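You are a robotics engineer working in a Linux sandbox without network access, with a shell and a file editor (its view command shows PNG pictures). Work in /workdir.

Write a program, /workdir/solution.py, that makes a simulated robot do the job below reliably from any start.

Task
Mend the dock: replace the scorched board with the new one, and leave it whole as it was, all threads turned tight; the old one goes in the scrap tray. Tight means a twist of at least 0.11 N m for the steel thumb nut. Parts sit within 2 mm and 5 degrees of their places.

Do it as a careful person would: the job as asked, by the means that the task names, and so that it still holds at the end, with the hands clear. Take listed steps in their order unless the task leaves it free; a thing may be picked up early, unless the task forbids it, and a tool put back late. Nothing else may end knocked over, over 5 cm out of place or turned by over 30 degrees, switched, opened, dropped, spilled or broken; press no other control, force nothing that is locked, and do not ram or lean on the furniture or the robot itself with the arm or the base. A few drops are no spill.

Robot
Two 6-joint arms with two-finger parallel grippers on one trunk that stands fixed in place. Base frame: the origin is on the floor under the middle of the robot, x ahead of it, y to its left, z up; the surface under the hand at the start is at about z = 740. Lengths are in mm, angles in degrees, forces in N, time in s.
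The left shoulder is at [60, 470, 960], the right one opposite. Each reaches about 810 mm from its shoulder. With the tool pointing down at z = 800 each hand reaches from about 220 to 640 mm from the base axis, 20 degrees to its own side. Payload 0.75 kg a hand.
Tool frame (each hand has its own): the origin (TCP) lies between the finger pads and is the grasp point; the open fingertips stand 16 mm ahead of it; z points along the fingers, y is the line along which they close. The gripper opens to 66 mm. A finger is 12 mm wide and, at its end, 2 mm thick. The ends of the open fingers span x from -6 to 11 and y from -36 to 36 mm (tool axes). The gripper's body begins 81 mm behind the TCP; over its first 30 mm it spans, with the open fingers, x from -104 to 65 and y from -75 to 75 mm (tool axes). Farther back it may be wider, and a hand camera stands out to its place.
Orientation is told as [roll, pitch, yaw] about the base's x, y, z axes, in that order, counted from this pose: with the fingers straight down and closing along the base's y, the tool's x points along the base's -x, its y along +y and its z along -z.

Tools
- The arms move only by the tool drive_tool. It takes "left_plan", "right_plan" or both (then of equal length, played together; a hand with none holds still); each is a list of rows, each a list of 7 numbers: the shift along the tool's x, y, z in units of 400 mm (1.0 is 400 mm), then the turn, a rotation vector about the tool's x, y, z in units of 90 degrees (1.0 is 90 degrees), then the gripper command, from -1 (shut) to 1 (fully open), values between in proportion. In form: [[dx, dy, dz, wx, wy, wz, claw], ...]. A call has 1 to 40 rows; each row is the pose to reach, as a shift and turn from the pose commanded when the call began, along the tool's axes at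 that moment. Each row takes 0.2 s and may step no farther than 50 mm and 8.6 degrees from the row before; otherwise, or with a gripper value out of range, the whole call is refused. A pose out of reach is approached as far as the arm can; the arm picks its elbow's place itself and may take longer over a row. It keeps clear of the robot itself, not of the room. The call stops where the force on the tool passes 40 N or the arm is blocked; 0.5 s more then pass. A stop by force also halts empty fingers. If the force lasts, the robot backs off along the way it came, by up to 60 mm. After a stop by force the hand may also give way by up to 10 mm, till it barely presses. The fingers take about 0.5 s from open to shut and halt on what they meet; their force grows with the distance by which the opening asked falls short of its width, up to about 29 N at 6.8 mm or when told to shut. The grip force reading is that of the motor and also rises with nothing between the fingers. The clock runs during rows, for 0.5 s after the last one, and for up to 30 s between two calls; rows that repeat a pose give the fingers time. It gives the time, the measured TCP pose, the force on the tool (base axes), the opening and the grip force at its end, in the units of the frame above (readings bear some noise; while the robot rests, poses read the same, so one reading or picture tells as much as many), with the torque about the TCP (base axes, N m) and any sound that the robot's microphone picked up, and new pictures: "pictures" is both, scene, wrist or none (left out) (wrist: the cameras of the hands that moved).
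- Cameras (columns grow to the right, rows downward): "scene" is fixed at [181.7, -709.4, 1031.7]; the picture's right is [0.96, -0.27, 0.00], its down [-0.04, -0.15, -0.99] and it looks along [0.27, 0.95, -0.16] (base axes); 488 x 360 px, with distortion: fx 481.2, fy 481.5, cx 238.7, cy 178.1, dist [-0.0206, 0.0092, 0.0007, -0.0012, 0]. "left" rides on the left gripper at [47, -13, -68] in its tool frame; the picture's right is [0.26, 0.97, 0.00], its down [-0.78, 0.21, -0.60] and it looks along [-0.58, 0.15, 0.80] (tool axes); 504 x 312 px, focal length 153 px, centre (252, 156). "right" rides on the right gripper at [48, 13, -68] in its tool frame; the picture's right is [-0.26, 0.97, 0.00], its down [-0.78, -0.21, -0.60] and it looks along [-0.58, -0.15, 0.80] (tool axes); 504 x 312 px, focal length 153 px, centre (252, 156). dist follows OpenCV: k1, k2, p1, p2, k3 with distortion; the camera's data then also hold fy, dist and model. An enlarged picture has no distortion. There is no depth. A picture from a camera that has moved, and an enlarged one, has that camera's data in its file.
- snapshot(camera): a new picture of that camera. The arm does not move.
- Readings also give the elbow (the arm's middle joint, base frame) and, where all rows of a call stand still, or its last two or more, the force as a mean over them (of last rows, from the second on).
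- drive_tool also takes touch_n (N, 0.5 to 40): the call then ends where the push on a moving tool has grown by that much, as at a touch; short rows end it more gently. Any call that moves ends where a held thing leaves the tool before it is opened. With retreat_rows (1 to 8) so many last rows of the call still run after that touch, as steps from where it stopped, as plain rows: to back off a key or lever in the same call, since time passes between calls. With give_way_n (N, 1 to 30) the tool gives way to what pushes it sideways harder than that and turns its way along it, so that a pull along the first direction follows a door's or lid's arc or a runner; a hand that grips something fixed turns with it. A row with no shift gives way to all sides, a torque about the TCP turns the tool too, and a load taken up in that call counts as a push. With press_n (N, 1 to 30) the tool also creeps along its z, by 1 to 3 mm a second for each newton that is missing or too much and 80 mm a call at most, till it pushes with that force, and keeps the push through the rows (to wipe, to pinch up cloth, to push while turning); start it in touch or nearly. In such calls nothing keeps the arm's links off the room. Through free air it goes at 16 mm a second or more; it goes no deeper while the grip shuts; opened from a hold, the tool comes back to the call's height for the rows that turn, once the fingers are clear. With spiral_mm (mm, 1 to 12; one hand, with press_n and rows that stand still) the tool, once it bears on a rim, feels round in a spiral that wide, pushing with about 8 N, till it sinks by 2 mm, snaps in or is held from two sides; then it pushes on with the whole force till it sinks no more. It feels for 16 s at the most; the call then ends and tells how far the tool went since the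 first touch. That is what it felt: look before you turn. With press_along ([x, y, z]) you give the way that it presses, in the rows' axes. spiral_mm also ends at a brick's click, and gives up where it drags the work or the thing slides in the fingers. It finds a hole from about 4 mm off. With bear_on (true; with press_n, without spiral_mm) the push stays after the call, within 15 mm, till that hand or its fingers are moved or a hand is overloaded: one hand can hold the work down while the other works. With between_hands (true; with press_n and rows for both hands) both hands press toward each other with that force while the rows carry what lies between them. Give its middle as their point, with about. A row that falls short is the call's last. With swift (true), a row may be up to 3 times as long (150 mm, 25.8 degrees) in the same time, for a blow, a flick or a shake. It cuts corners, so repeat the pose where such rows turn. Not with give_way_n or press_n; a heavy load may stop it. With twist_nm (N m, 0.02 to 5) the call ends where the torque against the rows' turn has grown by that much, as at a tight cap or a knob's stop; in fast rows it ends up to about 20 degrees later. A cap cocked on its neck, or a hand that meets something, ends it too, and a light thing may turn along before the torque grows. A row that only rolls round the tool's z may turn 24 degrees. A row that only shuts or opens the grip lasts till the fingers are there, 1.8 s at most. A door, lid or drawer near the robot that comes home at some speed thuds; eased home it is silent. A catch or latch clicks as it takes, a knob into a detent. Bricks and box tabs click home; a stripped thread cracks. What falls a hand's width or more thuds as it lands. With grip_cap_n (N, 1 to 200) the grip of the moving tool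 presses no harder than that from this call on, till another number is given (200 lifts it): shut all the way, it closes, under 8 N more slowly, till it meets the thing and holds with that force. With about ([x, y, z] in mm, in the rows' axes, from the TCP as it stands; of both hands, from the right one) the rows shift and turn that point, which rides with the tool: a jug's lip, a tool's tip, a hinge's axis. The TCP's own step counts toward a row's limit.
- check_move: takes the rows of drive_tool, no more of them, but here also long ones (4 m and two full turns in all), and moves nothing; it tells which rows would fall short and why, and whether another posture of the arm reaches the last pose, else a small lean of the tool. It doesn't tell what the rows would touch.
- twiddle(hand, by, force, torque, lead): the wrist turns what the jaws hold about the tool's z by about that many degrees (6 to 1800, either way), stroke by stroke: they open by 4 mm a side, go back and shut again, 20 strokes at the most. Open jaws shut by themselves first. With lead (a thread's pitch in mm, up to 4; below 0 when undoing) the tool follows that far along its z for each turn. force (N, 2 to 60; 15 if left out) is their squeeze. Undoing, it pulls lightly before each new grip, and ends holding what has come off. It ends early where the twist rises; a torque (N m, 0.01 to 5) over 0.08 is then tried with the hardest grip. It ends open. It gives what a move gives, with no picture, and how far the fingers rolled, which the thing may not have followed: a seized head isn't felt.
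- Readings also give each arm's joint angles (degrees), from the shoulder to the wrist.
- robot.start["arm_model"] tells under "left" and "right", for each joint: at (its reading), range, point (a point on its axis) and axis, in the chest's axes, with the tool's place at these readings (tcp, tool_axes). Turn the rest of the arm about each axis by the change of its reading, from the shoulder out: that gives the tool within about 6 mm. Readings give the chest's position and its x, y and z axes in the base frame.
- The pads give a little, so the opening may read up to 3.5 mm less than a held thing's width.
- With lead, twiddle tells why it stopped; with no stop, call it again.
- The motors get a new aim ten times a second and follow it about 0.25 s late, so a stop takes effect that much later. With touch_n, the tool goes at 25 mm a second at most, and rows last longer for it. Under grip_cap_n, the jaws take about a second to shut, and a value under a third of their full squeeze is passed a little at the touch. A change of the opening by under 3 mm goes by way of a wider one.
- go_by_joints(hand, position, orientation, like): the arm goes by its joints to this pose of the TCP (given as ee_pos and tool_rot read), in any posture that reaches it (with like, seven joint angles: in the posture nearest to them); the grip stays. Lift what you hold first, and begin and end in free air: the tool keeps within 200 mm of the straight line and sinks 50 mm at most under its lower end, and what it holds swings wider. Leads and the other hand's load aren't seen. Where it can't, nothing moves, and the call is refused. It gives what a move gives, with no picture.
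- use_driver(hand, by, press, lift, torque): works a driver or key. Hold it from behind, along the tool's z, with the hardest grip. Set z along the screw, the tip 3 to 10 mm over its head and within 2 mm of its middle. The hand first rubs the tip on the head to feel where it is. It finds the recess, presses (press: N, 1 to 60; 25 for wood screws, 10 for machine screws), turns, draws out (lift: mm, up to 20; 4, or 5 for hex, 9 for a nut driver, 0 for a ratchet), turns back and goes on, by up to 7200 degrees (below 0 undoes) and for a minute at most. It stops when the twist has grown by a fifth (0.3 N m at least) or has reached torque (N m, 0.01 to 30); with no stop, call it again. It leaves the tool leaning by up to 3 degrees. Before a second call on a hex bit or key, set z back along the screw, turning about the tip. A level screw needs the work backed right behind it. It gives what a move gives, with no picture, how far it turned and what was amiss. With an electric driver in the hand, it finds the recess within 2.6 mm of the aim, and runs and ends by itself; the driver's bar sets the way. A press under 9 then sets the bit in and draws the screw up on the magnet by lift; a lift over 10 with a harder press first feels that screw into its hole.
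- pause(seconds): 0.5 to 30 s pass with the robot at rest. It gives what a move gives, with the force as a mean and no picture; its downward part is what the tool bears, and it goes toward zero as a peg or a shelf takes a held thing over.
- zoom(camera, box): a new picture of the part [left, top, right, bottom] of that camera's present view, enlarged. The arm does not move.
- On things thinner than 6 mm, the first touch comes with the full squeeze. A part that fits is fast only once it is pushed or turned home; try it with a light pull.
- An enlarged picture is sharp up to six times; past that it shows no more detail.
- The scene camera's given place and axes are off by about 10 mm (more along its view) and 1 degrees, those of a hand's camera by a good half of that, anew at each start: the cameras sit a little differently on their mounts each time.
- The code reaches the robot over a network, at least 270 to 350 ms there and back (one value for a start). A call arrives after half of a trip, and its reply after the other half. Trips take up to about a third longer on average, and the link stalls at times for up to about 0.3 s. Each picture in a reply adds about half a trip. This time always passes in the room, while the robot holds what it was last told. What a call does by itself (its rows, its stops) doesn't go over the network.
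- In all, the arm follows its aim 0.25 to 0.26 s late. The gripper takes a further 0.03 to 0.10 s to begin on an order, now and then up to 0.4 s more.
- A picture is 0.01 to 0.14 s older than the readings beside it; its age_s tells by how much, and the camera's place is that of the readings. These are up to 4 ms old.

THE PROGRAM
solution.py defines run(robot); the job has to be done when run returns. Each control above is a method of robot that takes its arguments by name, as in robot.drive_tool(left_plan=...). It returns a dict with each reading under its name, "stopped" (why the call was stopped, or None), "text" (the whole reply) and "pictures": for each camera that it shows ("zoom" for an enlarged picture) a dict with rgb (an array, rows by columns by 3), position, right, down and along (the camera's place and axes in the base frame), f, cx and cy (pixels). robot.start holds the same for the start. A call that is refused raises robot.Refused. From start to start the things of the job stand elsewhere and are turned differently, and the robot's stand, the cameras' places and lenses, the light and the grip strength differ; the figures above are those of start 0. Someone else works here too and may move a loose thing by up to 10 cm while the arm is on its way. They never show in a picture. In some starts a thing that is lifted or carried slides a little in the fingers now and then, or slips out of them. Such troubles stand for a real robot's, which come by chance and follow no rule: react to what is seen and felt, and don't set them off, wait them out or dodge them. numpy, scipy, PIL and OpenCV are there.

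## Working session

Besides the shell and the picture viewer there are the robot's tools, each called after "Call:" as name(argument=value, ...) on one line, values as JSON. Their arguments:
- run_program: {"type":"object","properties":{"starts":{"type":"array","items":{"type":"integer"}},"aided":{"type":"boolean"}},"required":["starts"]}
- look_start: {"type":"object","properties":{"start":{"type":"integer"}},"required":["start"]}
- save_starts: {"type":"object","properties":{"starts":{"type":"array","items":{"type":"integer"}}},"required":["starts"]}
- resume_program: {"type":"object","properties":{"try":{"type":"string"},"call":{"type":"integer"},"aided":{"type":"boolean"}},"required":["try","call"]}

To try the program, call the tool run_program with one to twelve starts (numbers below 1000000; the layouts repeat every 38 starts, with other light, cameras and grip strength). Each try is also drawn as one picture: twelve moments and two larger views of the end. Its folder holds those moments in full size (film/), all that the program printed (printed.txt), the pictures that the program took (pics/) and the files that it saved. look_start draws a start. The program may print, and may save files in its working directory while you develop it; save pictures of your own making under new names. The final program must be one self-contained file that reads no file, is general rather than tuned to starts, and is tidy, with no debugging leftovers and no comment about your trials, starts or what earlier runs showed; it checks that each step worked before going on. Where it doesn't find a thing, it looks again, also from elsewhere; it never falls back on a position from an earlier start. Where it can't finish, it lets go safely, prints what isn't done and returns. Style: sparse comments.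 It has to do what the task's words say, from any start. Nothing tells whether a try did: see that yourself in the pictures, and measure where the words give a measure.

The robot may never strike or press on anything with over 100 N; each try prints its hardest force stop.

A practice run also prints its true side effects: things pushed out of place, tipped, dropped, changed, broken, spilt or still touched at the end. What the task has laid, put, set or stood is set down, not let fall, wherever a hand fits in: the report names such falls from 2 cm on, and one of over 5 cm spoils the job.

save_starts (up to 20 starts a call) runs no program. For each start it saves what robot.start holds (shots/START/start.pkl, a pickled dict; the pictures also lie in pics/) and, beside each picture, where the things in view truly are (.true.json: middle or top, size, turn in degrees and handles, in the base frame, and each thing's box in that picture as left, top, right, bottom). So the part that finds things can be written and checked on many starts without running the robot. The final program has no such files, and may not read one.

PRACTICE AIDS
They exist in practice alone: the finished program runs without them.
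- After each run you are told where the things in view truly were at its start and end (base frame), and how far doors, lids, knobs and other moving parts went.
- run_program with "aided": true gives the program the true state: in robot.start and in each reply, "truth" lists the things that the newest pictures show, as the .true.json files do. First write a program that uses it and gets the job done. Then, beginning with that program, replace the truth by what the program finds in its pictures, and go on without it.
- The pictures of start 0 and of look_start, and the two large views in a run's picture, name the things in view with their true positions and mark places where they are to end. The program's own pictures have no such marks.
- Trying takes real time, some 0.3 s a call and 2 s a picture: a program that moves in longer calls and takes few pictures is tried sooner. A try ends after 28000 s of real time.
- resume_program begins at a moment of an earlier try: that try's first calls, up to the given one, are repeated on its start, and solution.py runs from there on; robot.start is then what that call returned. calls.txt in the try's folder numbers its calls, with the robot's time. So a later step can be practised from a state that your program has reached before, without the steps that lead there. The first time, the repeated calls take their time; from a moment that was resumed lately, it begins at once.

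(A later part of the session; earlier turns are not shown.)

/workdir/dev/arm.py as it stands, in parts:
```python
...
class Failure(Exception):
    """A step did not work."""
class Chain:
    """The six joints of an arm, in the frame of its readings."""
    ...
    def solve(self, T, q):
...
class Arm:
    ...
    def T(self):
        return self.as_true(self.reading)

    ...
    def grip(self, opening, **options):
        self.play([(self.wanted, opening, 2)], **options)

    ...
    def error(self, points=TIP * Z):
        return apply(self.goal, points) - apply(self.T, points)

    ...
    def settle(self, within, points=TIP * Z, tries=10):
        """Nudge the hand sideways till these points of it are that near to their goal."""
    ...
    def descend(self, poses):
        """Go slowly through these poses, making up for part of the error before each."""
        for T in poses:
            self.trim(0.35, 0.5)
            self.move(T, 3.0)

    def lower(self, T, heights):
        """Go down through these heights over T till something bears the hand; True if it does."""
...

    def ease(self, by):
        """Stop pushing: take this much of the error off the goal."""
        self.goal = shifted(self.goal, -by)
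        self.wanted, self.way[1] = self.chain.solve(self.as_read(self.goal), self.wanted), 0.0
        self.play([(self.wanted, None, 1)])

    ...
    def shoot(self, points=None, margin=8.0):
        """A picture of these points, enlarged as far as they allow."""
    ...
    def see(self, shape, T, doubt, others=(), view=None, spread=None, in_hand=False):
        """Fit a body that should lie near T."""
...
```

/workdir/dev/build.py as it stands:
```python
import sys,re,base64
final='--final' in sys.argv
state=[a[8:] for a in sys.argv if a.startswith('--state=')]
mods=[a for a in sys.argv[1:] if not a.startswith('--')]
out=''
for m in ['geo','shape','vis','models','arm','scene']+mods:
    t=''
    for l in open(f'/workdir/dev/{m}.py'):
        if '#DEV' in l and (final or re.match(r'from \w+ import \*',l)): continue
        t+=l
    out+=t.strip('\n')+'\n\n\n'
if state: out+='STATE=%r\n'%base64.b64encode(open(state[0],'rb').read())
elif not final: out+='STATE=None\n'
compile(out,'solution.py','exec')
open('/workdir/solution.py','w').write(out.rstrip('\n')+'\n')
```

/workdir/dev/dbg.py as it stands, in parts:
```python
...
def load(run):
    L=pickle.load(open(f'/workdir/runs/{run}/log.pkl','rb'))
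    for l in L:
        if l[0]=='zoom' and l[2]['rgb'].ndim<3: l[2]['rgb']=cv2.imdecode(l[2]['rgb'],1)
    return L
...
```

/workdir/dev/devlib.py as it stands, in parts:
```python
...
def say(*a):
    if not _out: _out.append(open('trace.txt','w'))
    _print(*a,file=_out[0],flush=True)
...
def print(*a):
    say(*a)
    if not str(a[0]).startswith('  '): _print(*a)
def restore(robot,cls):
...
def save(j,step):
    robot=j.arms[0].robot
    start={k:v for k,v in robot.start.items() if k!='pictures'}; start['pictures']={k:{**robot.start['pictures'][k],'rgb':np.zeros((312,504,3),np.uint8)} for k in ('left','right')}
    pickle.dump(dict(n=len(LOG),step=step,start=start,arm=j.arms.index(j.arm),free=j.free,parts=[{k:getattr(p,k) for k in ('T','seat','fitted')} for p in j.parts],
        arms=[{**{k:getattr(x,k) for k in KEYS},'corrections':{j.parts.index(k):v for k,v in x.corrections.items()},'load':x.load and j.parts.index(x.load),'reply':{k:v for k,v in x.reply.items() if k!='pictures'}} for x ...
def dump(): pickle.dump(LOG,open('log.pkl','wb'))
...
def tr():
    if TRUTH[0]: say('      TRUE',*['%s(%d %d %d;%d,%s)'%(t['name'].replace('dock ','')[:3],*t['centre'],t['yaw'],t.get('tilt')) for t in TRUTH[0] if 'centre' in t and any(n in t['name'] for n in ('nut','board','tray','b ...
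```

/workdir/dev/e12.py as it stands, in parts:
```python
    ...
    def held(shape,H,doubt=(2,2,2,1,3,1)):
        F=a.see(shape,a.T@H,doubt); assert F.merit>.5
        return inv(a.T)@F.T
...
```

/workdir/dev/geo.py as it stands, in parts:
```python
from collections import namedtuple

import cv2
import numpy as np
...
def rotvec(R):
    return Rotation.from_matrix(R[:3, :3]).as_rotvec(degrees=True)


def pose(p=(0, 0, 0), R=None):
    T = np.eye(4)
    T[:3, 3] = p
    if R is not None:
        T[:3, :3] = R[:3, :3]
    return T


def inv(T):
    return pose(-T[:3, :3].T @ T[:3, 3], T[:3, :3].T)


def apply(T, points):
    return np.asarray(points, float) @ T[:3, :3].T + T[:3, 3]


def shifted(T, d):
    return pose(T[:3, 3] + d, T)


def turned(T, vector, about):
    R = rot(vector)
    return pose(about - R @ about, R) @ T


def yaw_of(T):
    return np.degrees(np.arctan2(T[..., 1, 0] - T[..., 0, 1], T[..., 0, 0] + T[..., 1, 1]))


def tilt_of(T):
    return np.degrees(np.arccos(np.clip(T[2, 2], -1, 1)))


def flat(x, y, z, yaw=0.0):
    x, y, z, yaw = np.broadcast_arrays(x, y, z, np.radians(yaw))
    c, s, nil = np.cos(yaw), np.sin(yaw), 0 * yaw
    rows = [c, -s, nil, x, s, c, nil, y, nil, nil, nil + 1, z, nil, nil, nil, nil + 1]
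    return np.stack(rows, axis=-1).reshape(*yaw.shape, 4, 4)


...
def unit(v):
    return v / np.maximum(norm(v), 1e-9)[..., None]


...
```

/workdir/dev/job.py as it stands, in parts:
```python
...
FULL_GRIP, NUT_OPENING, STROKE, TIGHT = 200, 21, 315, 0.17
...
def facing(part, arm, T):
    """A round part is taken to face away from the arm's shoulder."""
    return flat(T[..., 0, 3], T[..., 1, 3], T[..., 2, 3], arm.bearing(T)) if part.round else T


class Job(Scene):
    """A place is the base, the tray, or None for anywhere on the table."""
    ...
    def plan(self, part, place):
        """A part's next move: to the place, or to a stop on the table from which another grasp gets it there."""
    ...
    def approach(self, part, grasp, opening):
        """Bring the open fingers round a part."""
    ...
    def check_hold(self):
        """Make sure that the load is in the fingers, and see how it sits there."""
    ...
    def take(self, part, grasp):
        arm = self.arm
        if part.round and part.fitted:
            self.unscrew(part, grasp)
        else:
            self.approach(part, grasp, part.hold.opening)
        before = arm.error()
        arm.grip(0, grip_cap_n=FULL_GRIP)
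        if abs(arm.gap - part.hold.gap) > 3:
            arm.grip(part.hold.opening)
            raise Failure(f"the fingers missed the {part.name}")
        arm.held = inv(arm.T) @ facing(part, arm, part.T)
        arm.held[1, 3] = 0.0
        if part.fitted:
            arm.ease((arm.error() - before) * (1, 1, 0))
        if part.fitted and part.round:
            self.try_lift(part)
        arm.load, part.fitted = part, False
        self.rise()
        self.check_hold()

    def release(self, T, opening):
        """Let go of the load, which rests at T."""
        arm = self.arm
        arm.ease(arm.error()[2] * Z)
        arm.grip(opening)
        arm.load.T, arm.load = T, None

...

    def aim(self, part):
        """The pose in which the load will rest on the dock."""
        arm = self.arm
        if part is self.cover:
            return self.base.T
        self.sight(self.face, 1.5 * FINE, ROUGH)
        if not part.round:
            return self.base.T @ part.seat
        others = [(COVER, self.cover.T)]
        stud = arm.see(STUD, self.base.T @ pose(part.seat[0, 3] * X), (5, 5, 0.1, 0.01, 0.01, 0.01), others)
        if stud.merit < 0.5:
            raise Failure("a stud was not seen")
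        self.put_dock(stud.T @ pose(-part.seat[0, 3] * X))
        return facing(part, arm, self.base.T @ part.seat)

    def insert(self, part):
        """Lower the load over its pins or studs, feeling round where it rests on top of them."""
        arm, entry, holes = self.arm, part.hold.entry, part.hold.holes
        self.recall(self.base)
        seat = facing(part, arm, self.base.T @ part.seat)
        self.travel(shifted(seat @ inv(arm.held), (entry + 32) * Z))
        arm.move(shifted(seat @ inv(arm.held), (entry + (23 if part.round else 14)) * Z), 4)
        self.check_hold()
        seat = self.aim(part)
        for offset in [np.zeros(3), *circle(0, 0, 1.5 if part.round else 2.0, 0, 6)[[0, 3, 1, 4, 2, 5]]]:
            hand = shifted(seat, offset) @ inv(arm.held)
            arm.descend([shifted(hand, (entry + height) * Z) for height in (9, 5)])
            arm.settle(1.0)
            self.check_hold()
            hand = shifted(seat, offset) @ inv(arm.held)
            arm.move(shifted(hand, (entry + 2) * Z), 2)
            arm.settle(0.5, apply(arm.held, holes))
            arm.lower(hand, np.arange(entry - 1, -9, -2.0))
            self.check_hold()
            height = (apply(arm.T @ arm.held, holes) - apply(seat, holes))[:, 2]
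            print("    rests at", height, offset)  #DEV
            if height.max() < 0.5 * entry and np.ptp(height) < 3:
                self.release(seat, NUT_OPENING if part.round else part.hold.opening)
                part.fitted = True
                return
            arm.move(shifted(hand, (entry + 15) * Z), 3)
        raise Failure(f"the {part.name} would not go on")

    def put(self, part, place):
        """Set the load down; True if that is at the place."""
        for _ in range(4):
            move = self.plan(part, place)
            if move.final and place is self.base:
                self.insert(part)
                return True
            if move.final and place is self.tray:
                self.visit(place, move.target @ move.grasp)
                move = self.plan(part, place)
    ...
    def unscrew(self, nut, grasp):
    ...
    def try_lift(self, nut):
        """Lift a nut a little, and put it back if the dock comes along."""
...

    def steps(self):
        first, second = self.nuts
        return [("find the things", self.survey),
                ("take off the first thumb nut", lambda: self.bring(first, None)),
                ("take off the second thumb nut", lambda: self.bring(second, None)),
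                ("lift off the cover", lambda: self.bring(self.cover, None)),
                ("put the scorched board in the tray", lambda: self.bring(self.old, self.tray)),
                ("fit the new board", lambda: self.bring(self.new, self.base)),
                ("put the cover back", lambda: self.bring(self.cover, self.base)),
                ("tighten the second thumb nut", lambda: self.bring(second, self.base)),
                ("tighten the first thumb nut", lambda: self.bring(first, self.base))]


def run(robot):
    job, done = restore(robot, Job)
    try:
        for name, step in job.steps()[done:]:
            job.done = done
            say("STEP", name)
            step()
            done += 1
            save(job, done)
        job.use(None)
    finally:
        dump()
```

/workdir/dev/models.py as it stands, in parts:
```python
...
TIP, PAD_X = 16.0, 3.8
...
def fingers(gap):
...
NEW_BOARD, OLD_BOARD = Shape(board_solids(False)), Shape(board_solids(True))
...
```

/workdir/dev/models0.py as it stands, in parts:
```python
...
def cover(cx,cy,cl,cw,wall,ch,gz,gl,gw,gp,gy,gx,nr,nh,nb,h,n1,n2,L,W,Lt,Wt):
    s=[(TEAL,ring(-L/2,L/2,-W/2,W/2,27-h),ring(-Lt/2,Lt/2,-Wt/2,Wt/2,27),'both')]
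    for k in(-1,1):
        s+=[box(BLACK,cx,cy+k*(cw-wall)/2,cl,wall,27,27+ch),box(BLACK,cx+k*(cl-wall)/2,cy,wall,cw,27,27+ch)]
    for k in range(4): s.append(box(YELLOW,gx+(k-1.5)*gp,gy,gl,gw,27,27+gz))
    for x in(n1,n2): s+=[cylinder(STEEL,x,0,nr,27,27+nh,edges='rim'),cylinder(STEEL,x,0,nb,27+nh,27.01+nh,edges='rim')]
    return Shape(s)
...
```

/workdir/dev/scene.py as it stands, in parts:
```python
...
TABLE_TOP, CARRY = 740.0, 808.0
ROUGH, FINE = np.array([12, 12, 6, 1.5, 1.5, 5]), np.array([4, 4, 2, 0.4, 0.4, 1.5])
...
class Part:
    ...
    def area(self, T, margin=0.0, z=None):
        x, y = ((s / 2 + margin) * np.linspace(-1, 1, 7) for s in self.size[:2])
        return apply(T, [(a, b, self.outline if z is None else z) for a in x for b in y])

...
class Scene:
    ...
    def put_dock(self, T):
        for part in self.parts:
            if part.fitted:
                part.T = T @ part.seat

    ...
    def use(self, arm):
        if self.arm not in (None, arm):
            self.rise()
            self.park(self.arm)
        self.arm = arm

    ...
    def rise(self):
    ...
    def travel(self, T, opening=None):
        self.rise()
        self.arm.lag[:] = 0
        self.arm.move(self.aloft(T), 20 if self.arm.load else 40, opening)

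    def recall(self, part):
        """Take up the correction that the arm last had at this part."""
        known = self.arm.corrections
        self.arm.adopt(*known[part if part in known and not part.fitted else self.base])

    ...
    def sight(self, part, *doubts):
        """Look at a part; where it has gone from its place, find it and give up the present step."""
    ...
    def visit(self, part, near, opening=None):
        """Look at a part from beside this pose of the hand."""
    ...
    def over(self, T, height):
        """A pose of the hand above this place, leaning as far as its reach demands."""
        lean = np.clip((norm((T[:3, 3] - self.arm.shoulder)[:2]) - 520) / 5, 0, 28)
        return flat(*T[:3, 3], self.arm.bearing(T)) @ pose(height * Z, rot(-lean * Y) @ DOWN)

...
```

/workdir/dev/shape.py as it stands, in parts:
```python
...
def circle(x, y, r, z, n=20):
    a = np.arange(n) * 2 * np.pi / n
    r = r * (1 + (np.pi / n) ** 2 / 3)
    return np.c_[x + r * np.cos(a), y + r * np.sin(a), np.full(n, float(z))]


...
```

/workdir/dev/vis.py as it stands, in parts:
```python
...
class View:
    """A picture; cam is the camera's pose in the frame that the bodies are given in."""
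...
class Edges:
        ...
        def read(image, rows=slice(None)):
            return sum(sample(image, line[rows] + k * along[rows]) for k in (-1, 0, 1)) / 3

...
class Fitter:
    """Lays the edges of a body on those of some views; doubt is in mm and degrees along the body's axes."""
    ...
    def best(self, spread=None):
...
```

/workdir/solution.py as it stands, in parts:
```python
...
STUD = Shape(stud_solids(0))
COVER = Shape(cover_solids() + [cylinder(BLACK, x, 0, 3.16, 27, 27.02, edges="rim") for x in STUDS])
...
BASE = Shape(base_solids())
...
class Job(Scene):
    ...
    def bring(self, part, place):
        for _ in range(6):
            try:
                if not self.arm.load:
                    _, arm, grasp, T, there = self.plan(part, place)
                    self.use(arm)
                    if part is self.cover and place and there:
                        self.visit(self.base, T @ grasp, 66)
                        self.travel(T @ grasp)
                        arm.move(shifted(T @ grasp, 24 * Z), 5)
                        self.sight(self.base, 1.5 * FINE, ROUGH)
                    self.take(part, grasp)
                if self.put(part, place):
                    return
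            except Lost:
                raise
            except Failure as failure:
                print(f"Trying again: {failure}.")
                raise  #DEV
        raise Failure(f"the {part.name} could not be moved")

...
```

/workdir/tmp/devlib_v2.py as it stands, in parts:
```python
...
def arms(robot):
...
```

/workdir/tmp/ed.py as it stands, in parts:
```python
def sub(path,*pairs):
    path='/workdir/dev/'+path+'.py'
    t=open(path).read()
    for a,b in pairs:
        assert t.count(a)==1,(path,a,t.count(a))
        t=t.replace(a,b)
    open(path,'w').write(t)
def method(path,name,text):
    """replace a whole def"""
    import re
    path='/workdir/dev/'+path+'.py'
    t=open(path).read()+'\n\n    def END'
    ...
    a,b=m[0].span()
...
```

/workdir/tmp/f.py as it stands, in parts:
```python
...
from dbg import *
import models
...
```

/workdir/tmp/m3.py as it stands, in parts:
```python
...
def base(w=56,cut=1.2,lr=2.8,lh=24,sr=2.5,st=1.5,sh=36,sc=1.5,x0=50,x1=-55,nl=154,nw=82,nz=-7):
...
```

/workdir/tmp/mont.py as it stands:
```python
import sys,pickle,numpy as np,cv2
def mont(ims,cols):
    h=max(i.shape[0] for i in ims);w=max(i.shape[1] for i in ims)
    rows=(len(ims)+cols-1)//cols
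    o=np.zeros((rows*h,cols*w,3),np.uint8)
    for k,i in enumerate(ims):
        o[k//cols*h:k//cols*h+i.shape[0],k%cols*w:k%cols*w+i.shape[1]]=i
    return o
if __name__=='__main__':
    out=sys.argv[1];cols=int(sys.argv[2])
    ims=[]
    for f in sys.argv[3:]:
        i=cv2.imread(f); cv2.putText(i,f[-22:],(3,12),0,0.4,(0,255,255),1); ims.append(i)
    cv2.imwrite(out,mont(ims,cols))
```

```bash
cd /workdir; f(){ sed 's/ Tz [-0-9.]*//; s/ ([-0-9. ]*) F/ F/; s/cov(.*,0) bas/bas/; s/ q7.*//; s/scr(.*//' | cut -c1-120; }; sed -n '/TRIAL 4/,/<411>/p' runs/029_start0/trace.txt | f;  sed -n '/TRIAL 11/,$p' runs/029_start0/trace.txt | f; python3 - <<'EOF'
import sys; sys.path.insert(0,'/workdir/dev')
from dbg import *
L=load('029_start0')
for i in list(range(393,410))+list(range(545,len(L))):
    l=L[i]
    if l[0]=='drive_tool':
        d=l[6]; q=np.delete(l[3]['right_joint angles'],2)
        print(i+1,'way',d['way'][:3],'lag',d['lag'][:2],'q-w',(q-d['wanted'])[:5],'q-c',(q-d['command'])[:5])
EOF
```

```text
TRIAL 4 [-1.48  2.71  0.  ] -0.275527238991697 rests [[0.1, 4.3, 8.2], [-0.0, 4.3, 7.5]]
  [394] 626.5 r (380.0 58.8 771.0) e(3.1 2.8 5.4) F(6.0 8.2 1.8)
  [395] 628.6 r (380.1 59.1 771.0) e(0.4 3.1 5.4) F(-5.7 -9.0 5.4)
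  [396] 630.7 r (378.4 59.2 770.8) e(2.6 3.3 5.2) F(6.1 9.3 -1.3)
  [397] 632.8 r (379.7 60.5 770.8) e(-1.1 4.6 5.3) F(-6.4 -7.7 5.7)
  [398] 634.8 r (377.0 58.8 771.0) e(2.2 2.8 5.4) F(6.2 9.2 -1.4)
  [399] 636.9 r (379.9 60.3 770.9) e(-1.8 4.4 5.3) F(-5.5 -8.3 5.1)
  [400] 639.0 r (376.5 59.3 770.9) e(2.7 3.3 5.3) F(6.4 9.6 -1.7)
  [401] 641.0 r (379.7 60.8 770.8) e(-3.0 4.8 5.2) F(-5.8 -7.3 5.3)
  [402] 643.1 r (375.1 59.1 770.9) e(2.3 3.1 5.3) F(5.9 9.2 -1.2)
RESULT built-in [[-4.2, 5.9, 7.8], [-4.5, 5.9, 6.7]]
    <403> NEW_BOARD 0.97 0.98 at (375.1 53.9 764.6) -89.1 tilt 0.7 moved (0.0 -0.1 -0.0) (-1.1 -0.3 0.1)
      TRUE new(376 51 771;-90,1) bas(380 45 766;-90,0) 
  [404] 644.8 r (373.8 58.7 773.7) e(-1.1 -0.3 2.4) F(-4.6 -5.3 -0.6)
  [405] 646.9 r (372.1 58.3 782.7) e(-2.7 -0.8 -4.4) F(1.0 1.2 -3.6)
    <406> NEW_BOARD 0.95 0.95 at (372.0 53.1 776.7) -88.9 tilt 1.2 moved (0.0 -0.0 0.0) (0.0 0.0 -0.0)
      TRUE new(373 50 784;-90,1) bas(380 45 766;-90,0) 
  [407] 649.6 r (372.3 59.3 813.6) e(-2.5 0.3 -2.0) F(-0.2 1.1 -3.5)
  [408] 650.7 r (380.9 51.3 812.6) e(1.4 -2.0 -2.2) F(6.6 8.8 -1.9)
  [409] 653.1 r (380.4 51.6 784.7) e(0.9 -1.7 -0.8) F(0.4 2.1 1.7)
    <410> NEW_BOARD 0.93 0.95 at (380.6 46.3 777.9) -89.0 tilt 0.1 moved (-0.0 0.0 -0.0) (0.0 0.0 0.0)
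    <411> BASE 0.82 0.74 at (379.2 47.1 752.3) -89.1 tilt 0.1 moved (-0.5 -1.0 0.3) (-0.0 -0.1 -0.1)
TRIAL 11 [ 0.48 -2.87  0.  ] 0.5842167867072636 rests [[0.4, -1.6, 7.3], [1.3, -1.5, 6.9]]
  [550] 861.7 r (378.4 51.6 764.9) e(0.7 2.4 -0.2) F(6.8 10.5 -2.2)
RESULT own [[-0.3, -0.4, 1.0], [0.2, -0.4, 0.7]]
    <551> NEW_BOARD 0.89 0.82 at (378.6 45.8 758.0) -88.6 tilt 0.2 moved (0.0 -0.0 0.0) (-0.2 0.0 -0.0)
      TRUE new(379 44 765;-89,1) bas(379 44 766;-90,0) 
  [552] 863.5 r (378.4 51.6 765.0) e(0.0 0.5 -0.0) F(3.9 5.7 -2.4)
  [553] 865.5 r (374.4 51.7 777.0) e(-4.0 0.6 -3.8) F(3.1 6.7 -5.8)
    <554> NEW_BOARD 0.92 0.87 at (374.3 46.1 770.1) -88.8 tilt 0.7 moved (-0.0 -0.1 0.1) (0.1 -0.0 0.0)
      TRUE new(375 44 777;-90,1) bas(374 44 773;-90,16) 
394 way [-0.01 -0.5   1.  ] lag [ 0.18 -0.15] q-w [-0.08 -0.4  -0.09 -0.14 -0.52] q-c [-0.26  1.44  0.13 -0.24 -0.02]
395 way [-0.62  1.   -0.89] lag [ 0.18 -0.15] q-w [ 0.06 -0.5   0.11  0.23 -0.36] q-c [-0.05 -0.07  0.86  0.14  0.08]
396 way [ 0.21 -1.    1.  ] lag [ 0.18 -0.15] q-w [-0.07 -0.36 -0.06  0.26 -0.67] q-c [-0.26  1.93  0.16  0.17 -0.17]
397 way [-0.83  1.   -1.  ] lag [ 0.18 -0.15] q-w [ 0.25 -0.64  0.39  0.43 -0.81] q-c [ 0.16 -0.21  1.17  0.33 -0.42]
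398 way [ 0.42 -1.    1.  ] lag [ 0.18 -0.15] q-w [-0.05 -0.43 -0.03  0.07 -0.43] q-c [-0.27  1.87  0.19 -0.01  0.07]
399 way [-0.86  1.   -1.  ] lag [ 0.18 -0.15] q-w [ 0.33 -0.58  0.27  0.32 -0.66] q-c [ 0.24 -0.15  1.05  0.23 -0.32]
400 way [ 0.82 -1.    1.  ] lag [ 0.18 -0.15] q-w [-0.14 -0.3  -0.19  0.28 -0.48] q-c [-0.4   2.    0.03  0.2   0.  ]
401 way [-0.81  1.   -1.  ] lag [ 0.18 -0.15] q-w [ 0.42 -0.62  0.36  0.31 -0.61] q-c [ 0.32 -0.19  1.14  0.23 -0.32]
402 way [ 0.8 -1.   1. ] lag [ 0.18 -0.15] q-w [-0.02 -0.37 -0.26  0.09 -0.44] q-c [-0.28  1.93 -0.04  0.01  0.06]
404 way [0.8 0.  1. ] lag [ 0.18 -0.15] q-w [ 0.17 -0.8   1.11 -0.11 -0.85] q-c [-0.09  0.57  1.33 -0.19 -0.35]
405 way [ 0.8  -1.    0.42] lag [ 0.18 -0.15] q-w [ 0.17  0.03  0.76  0.19 -0.5 ] q-c [-0.09  2.34  1.15  0.14 -0.22]
407 way [ 0.8 -1.  -1. ] lag [ 0.18 -0.15] q-w [ 0.17  0.03  0.27  0.15 -0.17] q-c [-0.09  2.33  1.05  0.14  0.1 ]
408 way [-1. -1.  1.] lag [0. 0.] q-w [-0.18  0.14  0.12 -0.27 -0.12] q-c [-0.08  2.28  0.34 -0.37 -0.01]
409 way [-1.  1.  1.] lag [0. 0.] q-w [-0.18 -0.21  0.59  0.07 -0.41] q-c [-0.08  0.07  0.81 -0.03 -0.29]
546 way [-0.52  1.    1.  ] lag [-0.01 -0.19] q-w [ 0.06 -0.03  0.09 -0.01  0.04] q-c [ 0.13  0.44  0.31 -0.11  0.17]
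547 way [-0.52  1.    1.  ] lag [-0.01 -0.19] q-w [ 0.06 -0.13  0.04  0.04 -0.03] q-c [ 0.13  0.33  0.26 -0.06  0.11]
548 way [-0.52  1.    1.  ] lag [-0.01 -0.19] q-w [-0.04 -0.24  0.03  0.08 -0.02] q-c [ 0.03  0.22  0.25 -0.02  0.12]
549 way [-0.52  1.    1.  ] lag [-0.01 -0.19] q-w [-0.04 -0.44  0.01  0.12 -0.01] q-c [0.03 0.02 0.23 0.02 0.13]
550 way [-0.26 -0.29  1.  ] lag [-0.01 -0.19] q-w [ 0.06  0.23 -0.38 -0.12 -0.27] q-c [ 0.1   1.86 -0.16 -0.22 -0.14]
552 way [-0.26  0.    1.  ] lag [-0.01 -0.19] q-w [ 0.1  -0.18  0.53  0.01 -0.74] q-c [ 0.14  1.19  0.75 -0.09 -0.6 ]
553 way [-0.26 -1.    0.75] lag [-0.01 -0.19] q-w [ 0.3   0.21  0.28  0.37 -0.21] q-c [ 0.34  2.48  0.57  0.32 -0.28]
```

```bash
cd /workdir; cat > tmp/j.py <<'EOF'
import sys; sys.path.insert(0,'/workdir/dev')
from dbg import *
from arm import Chain, TIP
L=load(sys.argv[1])
st=pickle.load(open(sorted(glob.glob(f'/workdir/runs/*/state_*.pkl'))[-1],'rb'))['start']
C={n:Chain(st,n) for n in ('left','right')}
for a in sys.argv[2:]:
    x,y=map(int,a.split('-')); q0=None
    for i in range(x-1,y):
        l=L[i]
        if l[0]=='drive_tool':
            d=l[6]; q=C[l[1]].solve(d['reading'],d['wanted'])
            if q0 is None: q0=d['wanted']
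            e=apply(l[4],TIP*Z)-apply(l[5],TIP*Z); r=unit((l[4][:3,3]-C[l[1]].points[1])*(1,1,0))
            print(i+1,'q',(q-q0)[:5],'c',(d['command']-q0)[:5],'e rad %.1f tan %.1f z %.1f'%(e@r,e@np.cross(Z,r),e[2]))
    print()
EOF
python3 tmp/j.py 027_start0 548-559 565-578 583-591 320-334; cd dev; python3 ../tmp/f.py 029_start0 2 1.2 551 554 302 544
```

```text
548 q [-0.24 -0.02  0.09  0.07 -0.27] c [ 0.03 -0.22 -0.22 -0.1  -0.08] e rad 0.5 tan 1.9 z -0.2
549 q [-0.2   0.31  0.28  0.07 -0.68] c [ 0.11  0.17 -0.08 -0.09 -0.57] e rad -0.1 tan 1.5 z 0.2
550 q [ 0.07  0.35  0.23 -0.06 -0.27] c [ 0.2  -0.71 -0.08 -0.09 -0.59] e rad -1.4 tan -0.4 z 0.0
551 q [ 0.06  0.36  0.25 -0.05 -0.6 ] c [ 0.18 -0.7  -0.08 -0.09 -0.78] e rad -0.4 tan -0.4 z -0.1
553 q [ 0.06  0.96  0.26 -0.29 -0.91] c [ 0.22  0.59 -0.2  -0.18 -0.95] e rad -1.0 tan 0.4 z -2.1
554 q [ 0.06  0.95  0.27 -0.17 -0.92] c [ 0.24 -0.29 -0.2  -0.18 -1.09] e rad -1.1 tan 0.0 z -2.1
555 q [ 0.1   0.91  0.33 -0.29 -1.04] c [ 0.24 -0.29 -0.2  -0.18 -1.23] e rad -0.9 tan 0.1 z -2.0
556 q [ 0.11  0.92  0.26 -0.29 -0.98] c [ 0.25 -0.29 -0.2  -0.18 -1.35] e rad -0.7 tan -0.0 z -1.8
557 q [ 0.1   0.91  0.16 -0.3  -0.87] c [ 0.25 -0.28 -0.2  -0.18 -1.44] e rad -0.4 tan 0.0 z -1.3
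558 q [ 0.14  1.09  0.28 -0.25 -1.97] c [ 0.25  0.91 -0.07 -0.18 -1.85] e rad 2.4 tan -0.4 z -0.1
559 q [ 0.13  1.11  0.26 -0.25 -1.97] c [ 0.25  1.12 -0.01 -0.17 -2.11] e rad 2.5 tan -0.3 z 1.8

565 q [ 0.16 -0.01 -0.08 -0.06 -0.24] c [-0.06 -1.24 -0.53 -0.1  -0.17] e rad 1.4 tan -1.1 z 0.5
566 q [ 0.07 -0.05 -0.02 -0.06 -0.36] c [-0.12 -1.24 -0.53 -0.1   0.  ] e rad 1.6 tan -0.3 z 0.6
567 q [ 0.05 -0.04 -0.03 -0.06  0.24] c [-0.14 -1.25 -0.53 -0.1   0.22] e rad -0.6 tan -0.3 z 0.4
569 q [ 0.08  0.07  0.05 -0.18 -0.54] c [-0.13 -0.18 -0.23 -0.11 -0.41] e rad 1.5 tan -0.1 z 2.3
570 q [-0.06  0.15 -0.04 -0.18 -0.22] c [-0.14 -1.   -0.23 -0.11 -0.2 ] e rad 0.7 tan 1.0 z 2.0
571 q [-0.06  0.15 -0.04 -0.18 -0.22] c [-0.08 -1.01 -0.23 -0.11 -0.11] e rad 0.7 tan 1.0 z 2.0
572 q [-0.06  0.11  0.07 -0.17 -0.3 ] c [-0.02 -1.01 -0.23 -0.11 -0.02] e rad 0.3 tan 1.1 z 1.8
573 q [-0.06  0.14  0.01 -0.18 -0.17] c [ 0.04 -1.01 -0.23 -0.11  0.03] e rad 0.2 tan 1.1 z 1.8
574 q [-0.06  0.13  0.06 -0.18 -0.2 ] c [ 0.1  -1.01 -0.23 -0.11  0.05] e rad 0.0 tan 1.1 z 1.7
575 q [ 0.03  0.09  0.1  -0.18 -0.22] c [ 0.16 -1.01 -0.23 -0.11  0.05] e rad -0.1 tan 0.3 z 1.8
576 q [ 0.04  0.49  0.38 -0.07 -0.4 ] c [ 0.16  0.18 -0.09 -0.1  -0.4 ] e rad -2.5 tan -0.1 z 0.1
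577 q [ 0.04  0.6   0.22 -0.07 -0.14] c [ 0.16  0.39 -0.   -0.1  -0.66] e rad -2.7 tan -0.1 z 1.9
578 q [ 0.04  0.63  0.2  -0.07 -0.25] c [ 0.16  0.6   0.08 -0.09 -0.93] e rad -2.2 tan -0.1 z 3.8

583 q [ 0.04  0.14 -0.11 -0.08  0.12] c [ 0.19 -1.07 -0.22 -0.1  -0.01] e rad -0.1 tan -0.1 z -0.7
585 q [ 0.05  0.22  0.13  0.05 -0.3 ] c [ 0.18  0.16 -0.21 -0.08 -0.32] e rad -0.3 tan -0.6 z 0.6
586 q [ 0.04  0.2   0.17 -0.08 -0.03] c [ 0.15 -0.72 -0.21 -0.08 -0.37] e rad -1.6 tan -0.1 z 0.5
587 q [ 0.06  0.28 -0.02 -0.08 -0.12] c [ 0.14 -0.72 -0.21 -0.08 -0.58] e rad -0.2 tan -0.3 z 0.7
588 q [ 0.08  0.59  0.26 -0.06 -1.21] c [ 0.14  0.48 -0.12 -0.07 -0.99] e rad 1.1 tan -0.4 z 0.0
589 q [ 0.11  0.67  0.25 -0.06 -1.38] c [ 0.14  0.69 -0.06 -0.07 -1.26] e rad 1.6 tan -0.7 z 1.4
590 q [ 0.02  1.01  0.36 -0.05 -1.72] c [ 0.14  0.9  -0.   -0.06 -1.53] e rad 1.2 tan 0.1 z 0.1
591 q [-0.02  1.04  0.43 -0.05 -1.92] c [ 0.14  1.11  0.05 -0.05 -1.79] e rad 1.4 tan 0.5 z 1.6

320 q [-0.03  0.01  0.19  0.11 -0.11] c [-0.05 -0.5  -0.73  0.07 -0.24] e rad -0.6 tan 0.0 z -1.1
322 q [-0.06  0.22  0.08  0.09 -0.35] c [-0.07 -0.06 -1.07  0.14 -0.21] e rad 0.2 tan -0.4 z 0.5
323 q [-0.13  0.17 -0.36  0.18  0.08] c [-0.06 -1.11 -1.07  0.14 -0.19] e rad 1.1 tan -0.9 z 3.3
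324 q [-0.16  0.23 -0.8   0.21  0.12] c [-0.02 -1.12 -1.07  0.14 -0.03] e rad 3.0 tan -1.1 z 5.2
325 q [-0.16  0.23 -0.8   0.21  0.12] c [ 0.   -1.14 -1.07  0.14  0.19] e rad 3.0 tan -1.1 z 5.2
326 q [-0.16  0.2  -0.71  0.21  0.07] c [ 0.02 -1.16 -1.07  0.14  0.42] e rad 2.9 tan -1.1 z 5.1
327 q [-0.13  0.23 -0.76 -0.01  0.68] c [ 0.04 -1.17 -1.07  0.14  0.64] e rad 0.7 tan -1.3 z 4.4
328 q [-0.09  0.22 -0.76 -0.02  0.69] c [ 0.1  -1.18 -1.07  0.14  0.74] e rad 0.7 tan -1.0 z 4.5
329 q [-0.09  0.17 -0.68 -0.02  0.66] c [ 0.14 -1.19 -1.07  0.14  0.84] e rad 0.6 tan -1.0 z 4.6
330 q [-0.02  0.21 -0.77  0.15  0.95] c [ 0.19 -1.19 -1.07  0.14  0.93] e rad -0.1 tan 0.5 z 4.6
331 q [-0.03  0.23 -0.83  0.22  1.03] c [ 0.16 -1.19 -1.07  0.14  0.91] e rad -0.2 tan 0.6 z 4.7
332 q [-0.03  0.22 -0.82  0.24  1.04] c [ 0.14 -1.19 -1.07  0.14  0.88] e rad -0.2 tan 0.7 z 4.7
333 q [-0.02  0.68 -0.24  0.04  0.47] c [ 0.14  0.12 -0.98  0.16  0.51] e rad -2.7 tan 0.1 z -0.1
334 q [-0.04  0.83 -0.46  0.16  0.61] c [ 0.14  0.32 -0.92  0.17  0.27] e rad -2.5 tan 0.3 z 1.5
```

View /workdir/tmp/a.png

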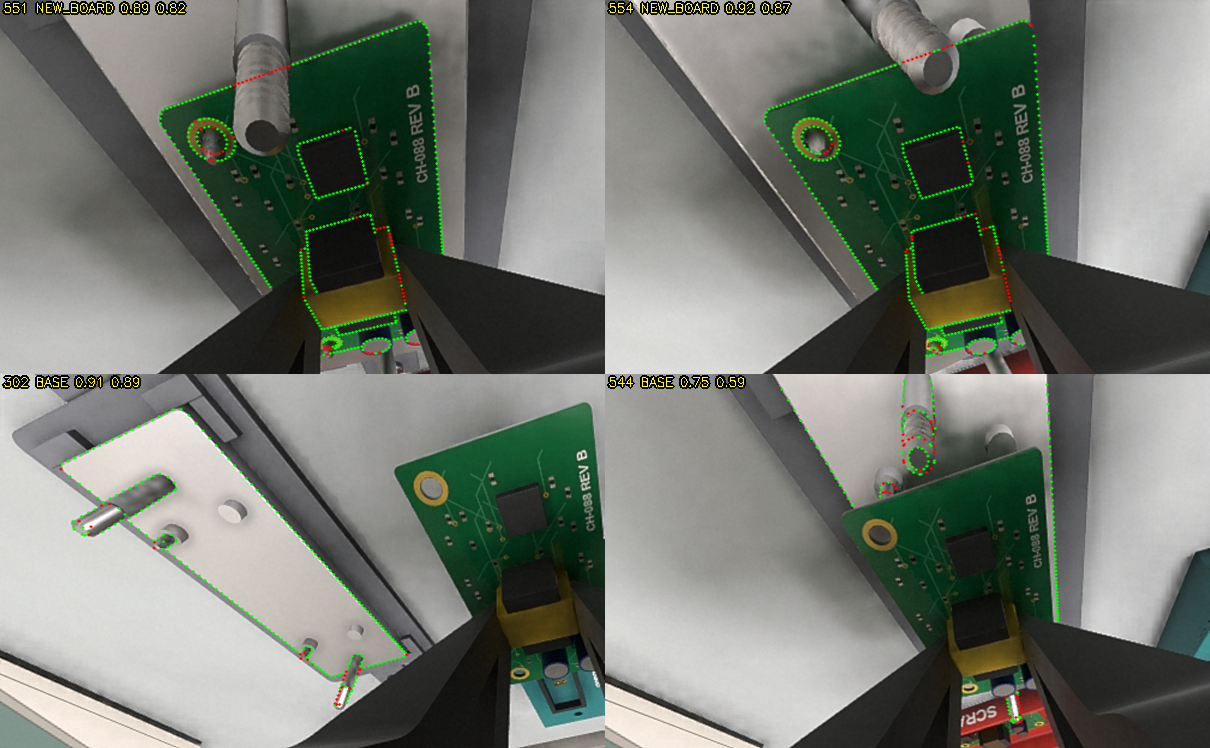

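```bash
cd /workdir/tmp; cp ../dev/job.py job_v1.py; cat > e.py <<'EOF'
from ed import *
sub('arm',('''    def ease(self, by):''','''    def lift(self, top):
        """Raise the hand till it truly is at this height."""
        for _ in range(5):
            if self.T[2, 3] < top:
                self.move(shifted(self.goal, (top - self.T[2, 3] + 0.8) * Z), 2.0)

    def ease(self, by):'''))
sub('job',('''        if part.fitted and part.round:
            self.try_lift(part)
''','''            self.try_lift(part) if part.round else self.draw_off(part)
'''),
('''    def release(self, T, opening):''','''    def drags_dock(self, start, height):
        """Lift a board this far from where the hand was; True if the dock then hangs on it by the pins."""
        arm, rest = self.arm, self.base.T
        arm.lift(start[2, 3] + height)
        tipped = rest @ turned(np.eye(4), 1.3 * height * X, np.array([0, -28, -7]))
        view = arm.shoot(self.base.area(rest, 8))
        level = arm.see(BASE, rest, (4, 4, 2, 0.5, 0.5, 1), view=view)
        tipped = arm.see(BASE, tipped, (4, 4, 3, 4, 2, 2), view=view)
        print("    drags", level.merit, tipped.merit, tilt_of(tipped.T)); tr()  #DEV
        return tipped.merit > level.merit and tilt_of(tipped.T) > 3.5

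    def draw_off(self, part):
        """Lift a part off the dock; a board binds on its pins if the hand strays lengthwise."""
        arm, lengthwise, aside = self.arm, self.base.T[:3, 0], 0.0
        if part is self.cover:
            return
        for _ in range(6):
            down, start, arm.load = arm.goal, arm.T, part
            arm.move(shifted(down, 5 * Z + aside * lengthwise), 2)
            if not any(self.drags_dock(start, height) for height in (4.5, 9.5)):
                return
            aside -= 1.5 * np.sign((arm.T - start)[:3, 3] @ lengthwise)
            arm.lower(down, np.arange(4, -6, -2.0))
            self.release(part.T, part.hold.opening)
            arm.settle(1.0)
            self.close_on(part)
        arm.grip(part.hold.opening)
        raise Failure(f"the {part.name} binds on its pins")

    def release(self, T, opening):'''))
method('job','take','''
    def close_on(self, part):
        arm = self.arm
        before = arm.error()
        arm.grip(0, grip_cap_n=FULL_GRIP)
        if abs(arm.gap - part.hold.gap) > 3:
            arm.grip(part.hold.opening)
            raise Failure(f"the fingers missed the {part.name}")
        arm.held = inv(arm.T) @ facing(part, arm, part.T)
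        arm.held[1, 3] = 0.0
        if part.fitted:
            arm.ease((arm.error() - before) * (1, 1, 0))

    def take(self, part, grasp):
        if part.round and part.fitted:
            self.unscrew(part, grasp)
        else:
            self.approach(part, grasp, part.hold.opening)
        self.close_on(part)
        if part.fitted and part.round:
            self.try_lift(part)
        elif part.fitted and part is not self.cover:
            self.draw_off(part)
        self.arm.load, part.fitted = part, False
        self.rise()
        self.check_hold()
''')
sub('job',('''        """Lift a part off the dock; a board binds on its pins if the hand strays lengthwise."""''','''        """Lift a board off its pins, on which it binds if the hand strays lengthwise."""'''),
('''        if part is self.cover:
            return
        for _ in range(6):''','''        for _ in range(6):'''),
('''        self.sight(self.face, 1.5 * FINE, ROUGH)
        if not part.round:
            return self.base.T @ part.seat
''','''        if not part.round:
            self.sight(self.base, np.array([6, 6, 3, 0.2, 0.2, 0.2]), ROUGH)
            return self.base.T @ part.seat
        self.sight(self.cover, 1.5 * FINE, ROUGH)
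'''))
method('job','insert','''
    def insert(self, part):
        """Lower the load over its pins or studs, hopping round where it rests on top of them."""
        arm, entry, holes = self.arm, part.hold.entry, part.hold.holes

        def seat():
            return facing(part, arm, self.base.T @ part.seat)

        def hand(height, offset=np.zeros(3)):
            return shifted(seat(), offset + height * Z) @ inv(arm.held)

        self.recall(self.base)
        if part is self.new:
            self.visit(self.base, hand(0))
        self.travel(hand(entry + 32))
        arm.move(hand(entry + (23 if part.round else 14)), 4)
        self.check_hold()
        self.aim(part)
        arm.descend([hand(entry + 9), hand(entry + 5)])
        arm.settle(1.0)
        self.check_hold()
        around = circle(0, 0, 1.4 if part.round else 2.0, 0, 6)[[0, 3, 1, 4, 2, 5]]
        for offset in [*np.zeros((3, 3)), *around]:
            arm.move(hand(entry + 1.5, offset), 2)
            arm.lift(hand(entry - 0.2)[2, 3])
            arm.settle(0.5, apply(arm.held, holes))
            arm.lower(hand(0, offset), np.arange(entry - 1, -9, -2.0))
            self.check_hold()
            height = (apply(arm.T @ arm.held, holes) - apply(seat(), holes))[:, 2]
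            print("    rests at", (apply(arm.T @ arm.held, holes) - apply(seat(), holes)).round(1).tolist(), offset)  #DEV
            if height.max() < 0.5 * entry and np.ptp(height) < 3:
                self.release(seat(), NUT_OPENING if part.round else part.hold.opening)
                part.fitted = True
                return
        arm.move(hand(entry + 5), 2)
        raise Failure(f"the {part.name} would not go on")
''')
method('job','aim','''
    def aim(self, part):
        """Look once more at the pins or the stud that the load is about to go over."""
        if part is self.new:
            self.sight(self.base, np.array([6, 6, 3, 0.2, 0.2, 0.2]), ROUGH)
        elif part.round:
            self.sight(self.cover, 1.5 * FINE, ROUGH)
            foot = pose(part.seat[0, 3] * X)
            stud = self.arm.see(STUD, self.base.T @ foot, (5, 5, 0.1, 0.01, 0.01, 0.01), [(COVER, self.cover.T)])
            if stud.merit > 0.5:
                self.put_dock(stud.T @ inv(foot))
''')
t=open('/workdir/dev/job.py').read()
i=t.index('def run(robot):')
open('/workdir/dev/devrun.py','w').write('''def run(robot):
    job, done = restore(robot, Job)
    try:
        for name, step in job.steps()[done:]:
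            job.done = done
            say("STEP", name)
            step()
            done += 1
            save(job, done)
    except Failure as failure:
        print("FAILED", name, failure)
    finally:
        dump()
    job.stand_clear()
    dump()
''')
t=t[:i]+'''def run(robot):
    job = Job(robot)
    steps = job.steps()
    try:
        while steps:
            steps[0][1]()
            steps.pop(0)
        print("The dock is mended.")
    except Failure as failure:
        print(f"Stopped: {failure}. Not done: {', '.join(name for name, _ in steps)}.")
    job.stand_clear()
'''
t=t.replace('''    def steps(self):''','''    # ------------------------------------------------------------ the whole job

    def stand_clear(self):
        """Set down whatever is still held, and take the hand away."""
        arm = self.arm or self.arms[0]
        with suppress(Failure):
            if arm.load:
                self.put(arm.load, None)
        with suppress(Failure):
            if arm.load:
                arm.lower(arm.goal, np.arange(-3, TABLE_TOP - arm.goal[2, 3], -3.0))
        with suppress(Failure):
            arm.grip(min(66, arm.gap + 10))
            arm.load = None
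            self.use(None)

    def steps(self):''')
open('/workdir/dev/job.py','w').write(t)
sub('geo',('from collections import namedtuple\n','from collections import namedtuple\nfrom contextlib import suppress\n'))
EOF
python3 e.py; cd ../dev; cat > e18.py <<'EOF'
def run(robot):
    job, done = restore(robot, Job)
    try:
        part=job.new
        move=job.plan(part,job.base); job.use(move.arm); job.take(part,move.grasp); arm=job.arm
        for k,load in enumerate((0,-3,3,0,-4,4,0,0)):
            say('TRIAL',k,load)
            job.insert(part)
            arm.settle(1.0)
            job.close_on(part)
            if load: arm.move(shifted(arm.goal,load*Y),1)
            job.draw_off(part)
            arm.load,part.fitted=part,False
            job.rise(); job.check_hold(); tr()
    finally:
        dump()
EOF
python3 build.py devlib job e18 --state=../runs/027_start0/state_284.pkl
```

```text
(no output)
```

Call:
resume_program(try="027_start0", call=284, aided=true)

```text
start 0: the program ran to its end; ended at 842 s after 301 calls; force stops 0; side effects: dock board is still touched; picture: runs/030_start0/film.png
truly, at the start (base frame, mm): new board middle [465.0, -90.0, 748.0], turned -156.0 degrees; dock cover middle [380.0, 45.0, 768.0], turned -90.0 degrees; steel thumb nut middle [380.0, 100.0, 784.0], turned -90.0 degrees; steel thumb nut middle [380.0, -5.0, 784.0], turned -90.0 degrees; scrap tray top [405.0, 204.0, 744.0], turned 13.0 degrees; scrap tray middle [405.0, 204.0, 750.0], turned 13.0 degrees; dock base middle [380.0, 45.0, 766.0], turned -90.0 degrees; dock leaflet middle [655.0, -64.0, 873.0], turned -95.0 degrees; middle frame middle [490.0, -480.0, 751.0], turned -92.0 degrees
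truly, at the end (base frame, mm): new board middle [380.0, 44.0, 816.0], turned -90.0 degrees; dock cover middle [264.0, 140.0, 756.0], turned -90.0 degrees; steel thumb nut middle [279.0, -34.0, 745.0], turned 24.0 degrees; steel thumb nut middle [264.0, 29.0, 745.0], turned 68.0 degrees; scorched board middle [407.0, 203.0, 752.0], turned 13.0 degrees; scrap tray top [405.0, 204.0, 744.0], turned 13.0 degrees; dock base middle [380.0, 45.0, 766.0], turned -90.0 degrees; scrap tray middle [405.0, 204.0, 750.0], turned 13.0 degrees; dock leaflet middle [655.0, -64.0, 873.0], turned -95.0 degrees
```

```bash
cd /workdir; grep "TRIAL\|rests\|TRUE\|drags" runs/030_start0/trace.txt | sed 's/cov(.*,0) bas/bas/; s/scr(.*//; s/\(\.[0-9][0-9]\)[0-9]*/\1/g' | cut -c1-150
```

```text
TRIAL 0 0
    rests at [[0.6, 0.2, 0.8], [0.5, 0.2, 0.6]] [0. 0. 0.]
    drags 0.77 0.75 0.44
      TRUE new(381 45 770;-90,0) bas(380 45 766;-90,0) 
    drags 0.79 0.40 8.71
      TRUE new(380 44 775;-90,0) bas(380 45 766;-90,0) 
      TRUE new(380 45 814;-90,0) bas(380 45 766;-90,0) 
TRIAL 1 -3
    rests at [[-0.1, -0.3, 0.7], [-0.0, -0.3, 0.7]] [0. 0. 0.]
    drags 0.78 0.75 0.61
      TRUE new(380 44 770;-89,1) bas(380 44 767;-90,0) 
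    drags 0.74 0.57 7.32
      TRUE new(379 42 775;-89,0) bas(380 45 766;-90,0) 
      TRUE new(380 43 818;-89,1) bas(380 45 766;-90,0) 
TRIAL 2 3
    rests at [[0.4, 0.4, 0.7], [0.1, 0.4, 0.5]] [0. 0. 0.]
    drags 0.86 0.83 0.25
      TRUE new(381 47 772;-90,0) bas(380 45 766;-90,0) 
    drags 0.84 0.39 12.01
      TRUE new(381 48 776;-90,0) bas(380 45 766;-90,0) 
      TRUE new(379 47 816;-90,0) bas(380 45 766;-90,0) 
TRIAL 3 0
    rests at [[-0.4, 0.3, 0.8], [-0.6, 0.3, 0.6]] [0. 0. 0.]
    drags 0.74 0.72 0.65
      TRUE new(379 44 771;-90,0) bas(379 45 766;-90,0) 
    drags 0.77 0.48 7.33
      TRUE new(378 44 776;-90,1) bas(379 45 766;-90,0) 
      TRUE new(379 46 816;-90,0) bas(379 45 766;-90,0) 
TRIAL 4 -4
    rests at [[0.6, 0.4, 0.6], [0.4, 0.4, 0.5]] [0. 0. 0.]
    drags 0.75 0.77 0.86
      TRUE new(379 44 770;-90,0) bas(380 44 768;-90,1) 
    drags 0.65 0.38 9.19
      TRUE new(379 43 776;-90,0) bas(379 43 771;-90,4) 
      TRUE new(380 40 814;-90,0) bas(380 45 766;-90,0) 
TRIAL 5 4
    rests at [[0.3, -0.2, 0.9], [0.2, -0.2, 0.8]] [0. 0. 0.]
    drags 0.74 0.66 1.00
      TRUE new(381 46 770;-90,1) bas(380 45 766;-90,0) 
    drags 0.82 0.35 13.23
      TRUE new(382 49 780;-90,0) bas(380 45 766;-90,0) 
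      TRUE new(380 48 813;-90,0) bas(380 45 766;-90,0) 
TRIAL 6 0
    rests at [[0.5, -0.1, 0.8], [0.2, -0.1, 0.8]] [0. 0. 0.]
    drags 0.74 0.68 0.57
      TRUE new(379 44 771;-90,1) bas(380 44 766;-90,0) 
    drags 0.80 0.36 11.17
      TRUE new(380 44 776;-90,1) bas(380 44 766;-90,0) 
      TRUE new(380 46 816;-90,0) bas(380 44 766;-90,0) 
TRIAL 7 0
    rests at [[0.6, 0.5, 0.8], [0.4, 0.5, 0.9]] [0. 0. 0.]
    drags 0.78 0.77 0.12
      TRUE new(379 44 770;-90,0) bas(380 45 766;-90,0) 
    drags 0.71 0.34 7.23
      TRUE new(379 44 775;-90,0) bas(380 45 766;-90,0) 
      TRUE new(379 44 816;-90,0) bas(380 45 766;-90,0) 
```

```bash
cd /workdir/dev; python3 - <<'EOF'
from dbg import *
from models import *
L=load('029_start0')
rest=L[543][3]['fits'][0]['found']; rest=flat(*rest[:2,3],752,yaw_of(rest))
l=L[553]; v=View(l[2],l[4]@l[3]['mount'],l[3]['tint'])
oth=[(fingers(l[3]['gap']),l[4]),(NEW_BOARD,l[3]['fits'][0]['found'])]
a=Fitter([v],[BASE],rest,oth,(4,4,2,.5,.5,1)).best()
b=Fitter([v],[BASE],rest@turned(np.eye(4),1.3*12*X,np.array([0,-28,-7])),oth,(4,4,3,4,2,2)).best()
print(a.merit,b.merit,rotvec(inv(rest)@b.T))
EOF
python3 build.py devlib job devrun; python3 ../tmp/tab.py | head -45
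```

```text
0.3964344180505919 0.8369068895961066 [15.56  0.01  0.03]
Traceback (most recent call last):
  File "/workdir/dev/../tmp/tab.py", line 6, in <module>
    for t in json.load(open(f'shots/{s}/pics/000_{c}.true.json'))['things']:
                       ~~~~^^^^^^^^^^^^^^^^^^^^^^^^^^^^^^^^^^^^^
FileNotFoundError: [Errno 2] No such file or directory: 'shots/0/pics/000_scene.true.json'
```

Call:
run_program(starts=[9,19], aided=true)

```text
start 9: the program ran to its end; ended at 521 s after 293 calls; force stops 0; side effects: dock base was pushed out of place; picture: runs/031_start9/film.png
truly, at the start (base frame, mm): new board middle [320.0, 12.0, 748.0], turned 143.0 degrees; dock cover middle [480.0, -55.0, 768.0], turned -90.0 degrees; steel thumb nut middle [480.0, 0.0, 784.0], turned -90.0 degrees; steel thumb nut middle [480.0, -105.0, 784.0], turned -90.0 degrees; scrap tray top [609.0, 37.0, 744.0], turned -77.0 degrees; dock base middle [480.0, -55.0, 766.0], turned -90.0 degrees; scrap tray middle [609.0, 37.0, 750.0], turned -77.0 degrees
truly, at the end (base frame, mm): new board middle [320.0, 12.0, 748.0], turned 143.0 degrees; dock cover middle [530.0, -7.0, 771.0], turned -42.0 degrees; steel thumb nut middle [490.0, 30.0, 796.0], turned -138.0 degrees; steel thumb nut middle [454.0, -225.0, 745.0], turned 77.0 degrees; scrap tray top [625.0, 150.0, 744.0], turned -104.0 degrees; middle frame middle [590.0, -580.0, 751.0], turned -92.0 degrees
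Trying again: the fingers slid off a thumb nut.
Trying again: a thumb nut was still on its thread.
Trying again: a thumb nut was still on its thread.
Trying again: the right arm fell short (stopped in row 8 (right hand): the held thing left the tool; the commanded pose is now the measured one).
Trying again: the fingers slid off a thumb nut.
Trying again: the cover could not be made out.
Trying again: the cover could not be made out.
Trying again: the cover could not be made out.
FAILED take off the second thumb nut too many tries with the thumb nut failed

start 19: the program ran to its end; ended at 356 s after 213 calls; force stops 0; side effects: none; picture: runs/031_start19/film.png
truly, at the start (base frame, mm): new board middle [470.0, -49.0, 748.0], turned 99.0 degrees; dock cover middle [530.0, 95.0, 768.0], turned -90.0 degrees; steel thumb nut middle [530.0, 150.0, 784.0], turned -90.0 degrees; steel thumb nut middle [530.0, 45.0, 784.0], turned -90.0 degrees; scrap tray top [403.0, 148.0, 744.0], turned -130.0 degrees; scrap tray middle [403.0, 148.0, 750.0], turned -130.0 degrees; dock base middle [530.0, 95.0, 766.0], turned -90.0 degrees
truly, at the end (base frame, mm): new board middle [470.0, -49.0, 748.0], turned 99.0 degrees; dock cover middle [505.0, 76.0, 770.0], turned -43.0 degrees; steel thumb nut middle [463.0, 114.0, 783.0], turned -43.0 degrees; steel thumb nut middle [540.0, 43.0, 793.0], turned -116.0 degrees; scrap tray top [403.0, 148.0, 744.0], turned -130.0 degrees; scrap tray middle [403.0, 148.0, 750.0], turned -130.0 degrees; middle frame middle [640.0, -430.0, 751.0], turned -92.0 degrees
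Trying again: the left arm fell short (stopped in row 6 (left hand): the held thing left the tool; the commanded pose is now the measured one).
Trying again: a thumb nut was still on its thread.
Trying again: the fingers met something beside the thumb nut.
Trying again: the left arm fell short (stopped in row 16 (left hand): the held thing left the tool; the commanded pose is now the measured one).
Trying again: a thumb nut was still on its thread.
Trying again: the left arm fell short (stopped in row 16 (left hand): the held thing left the tool; the commanded pose is now the measured one).
Trying again: the cover could not be made out.
Trying again: the cover could not be made out.
FAILED take off the first thumb nut too many tries with the thumb nut failed
```

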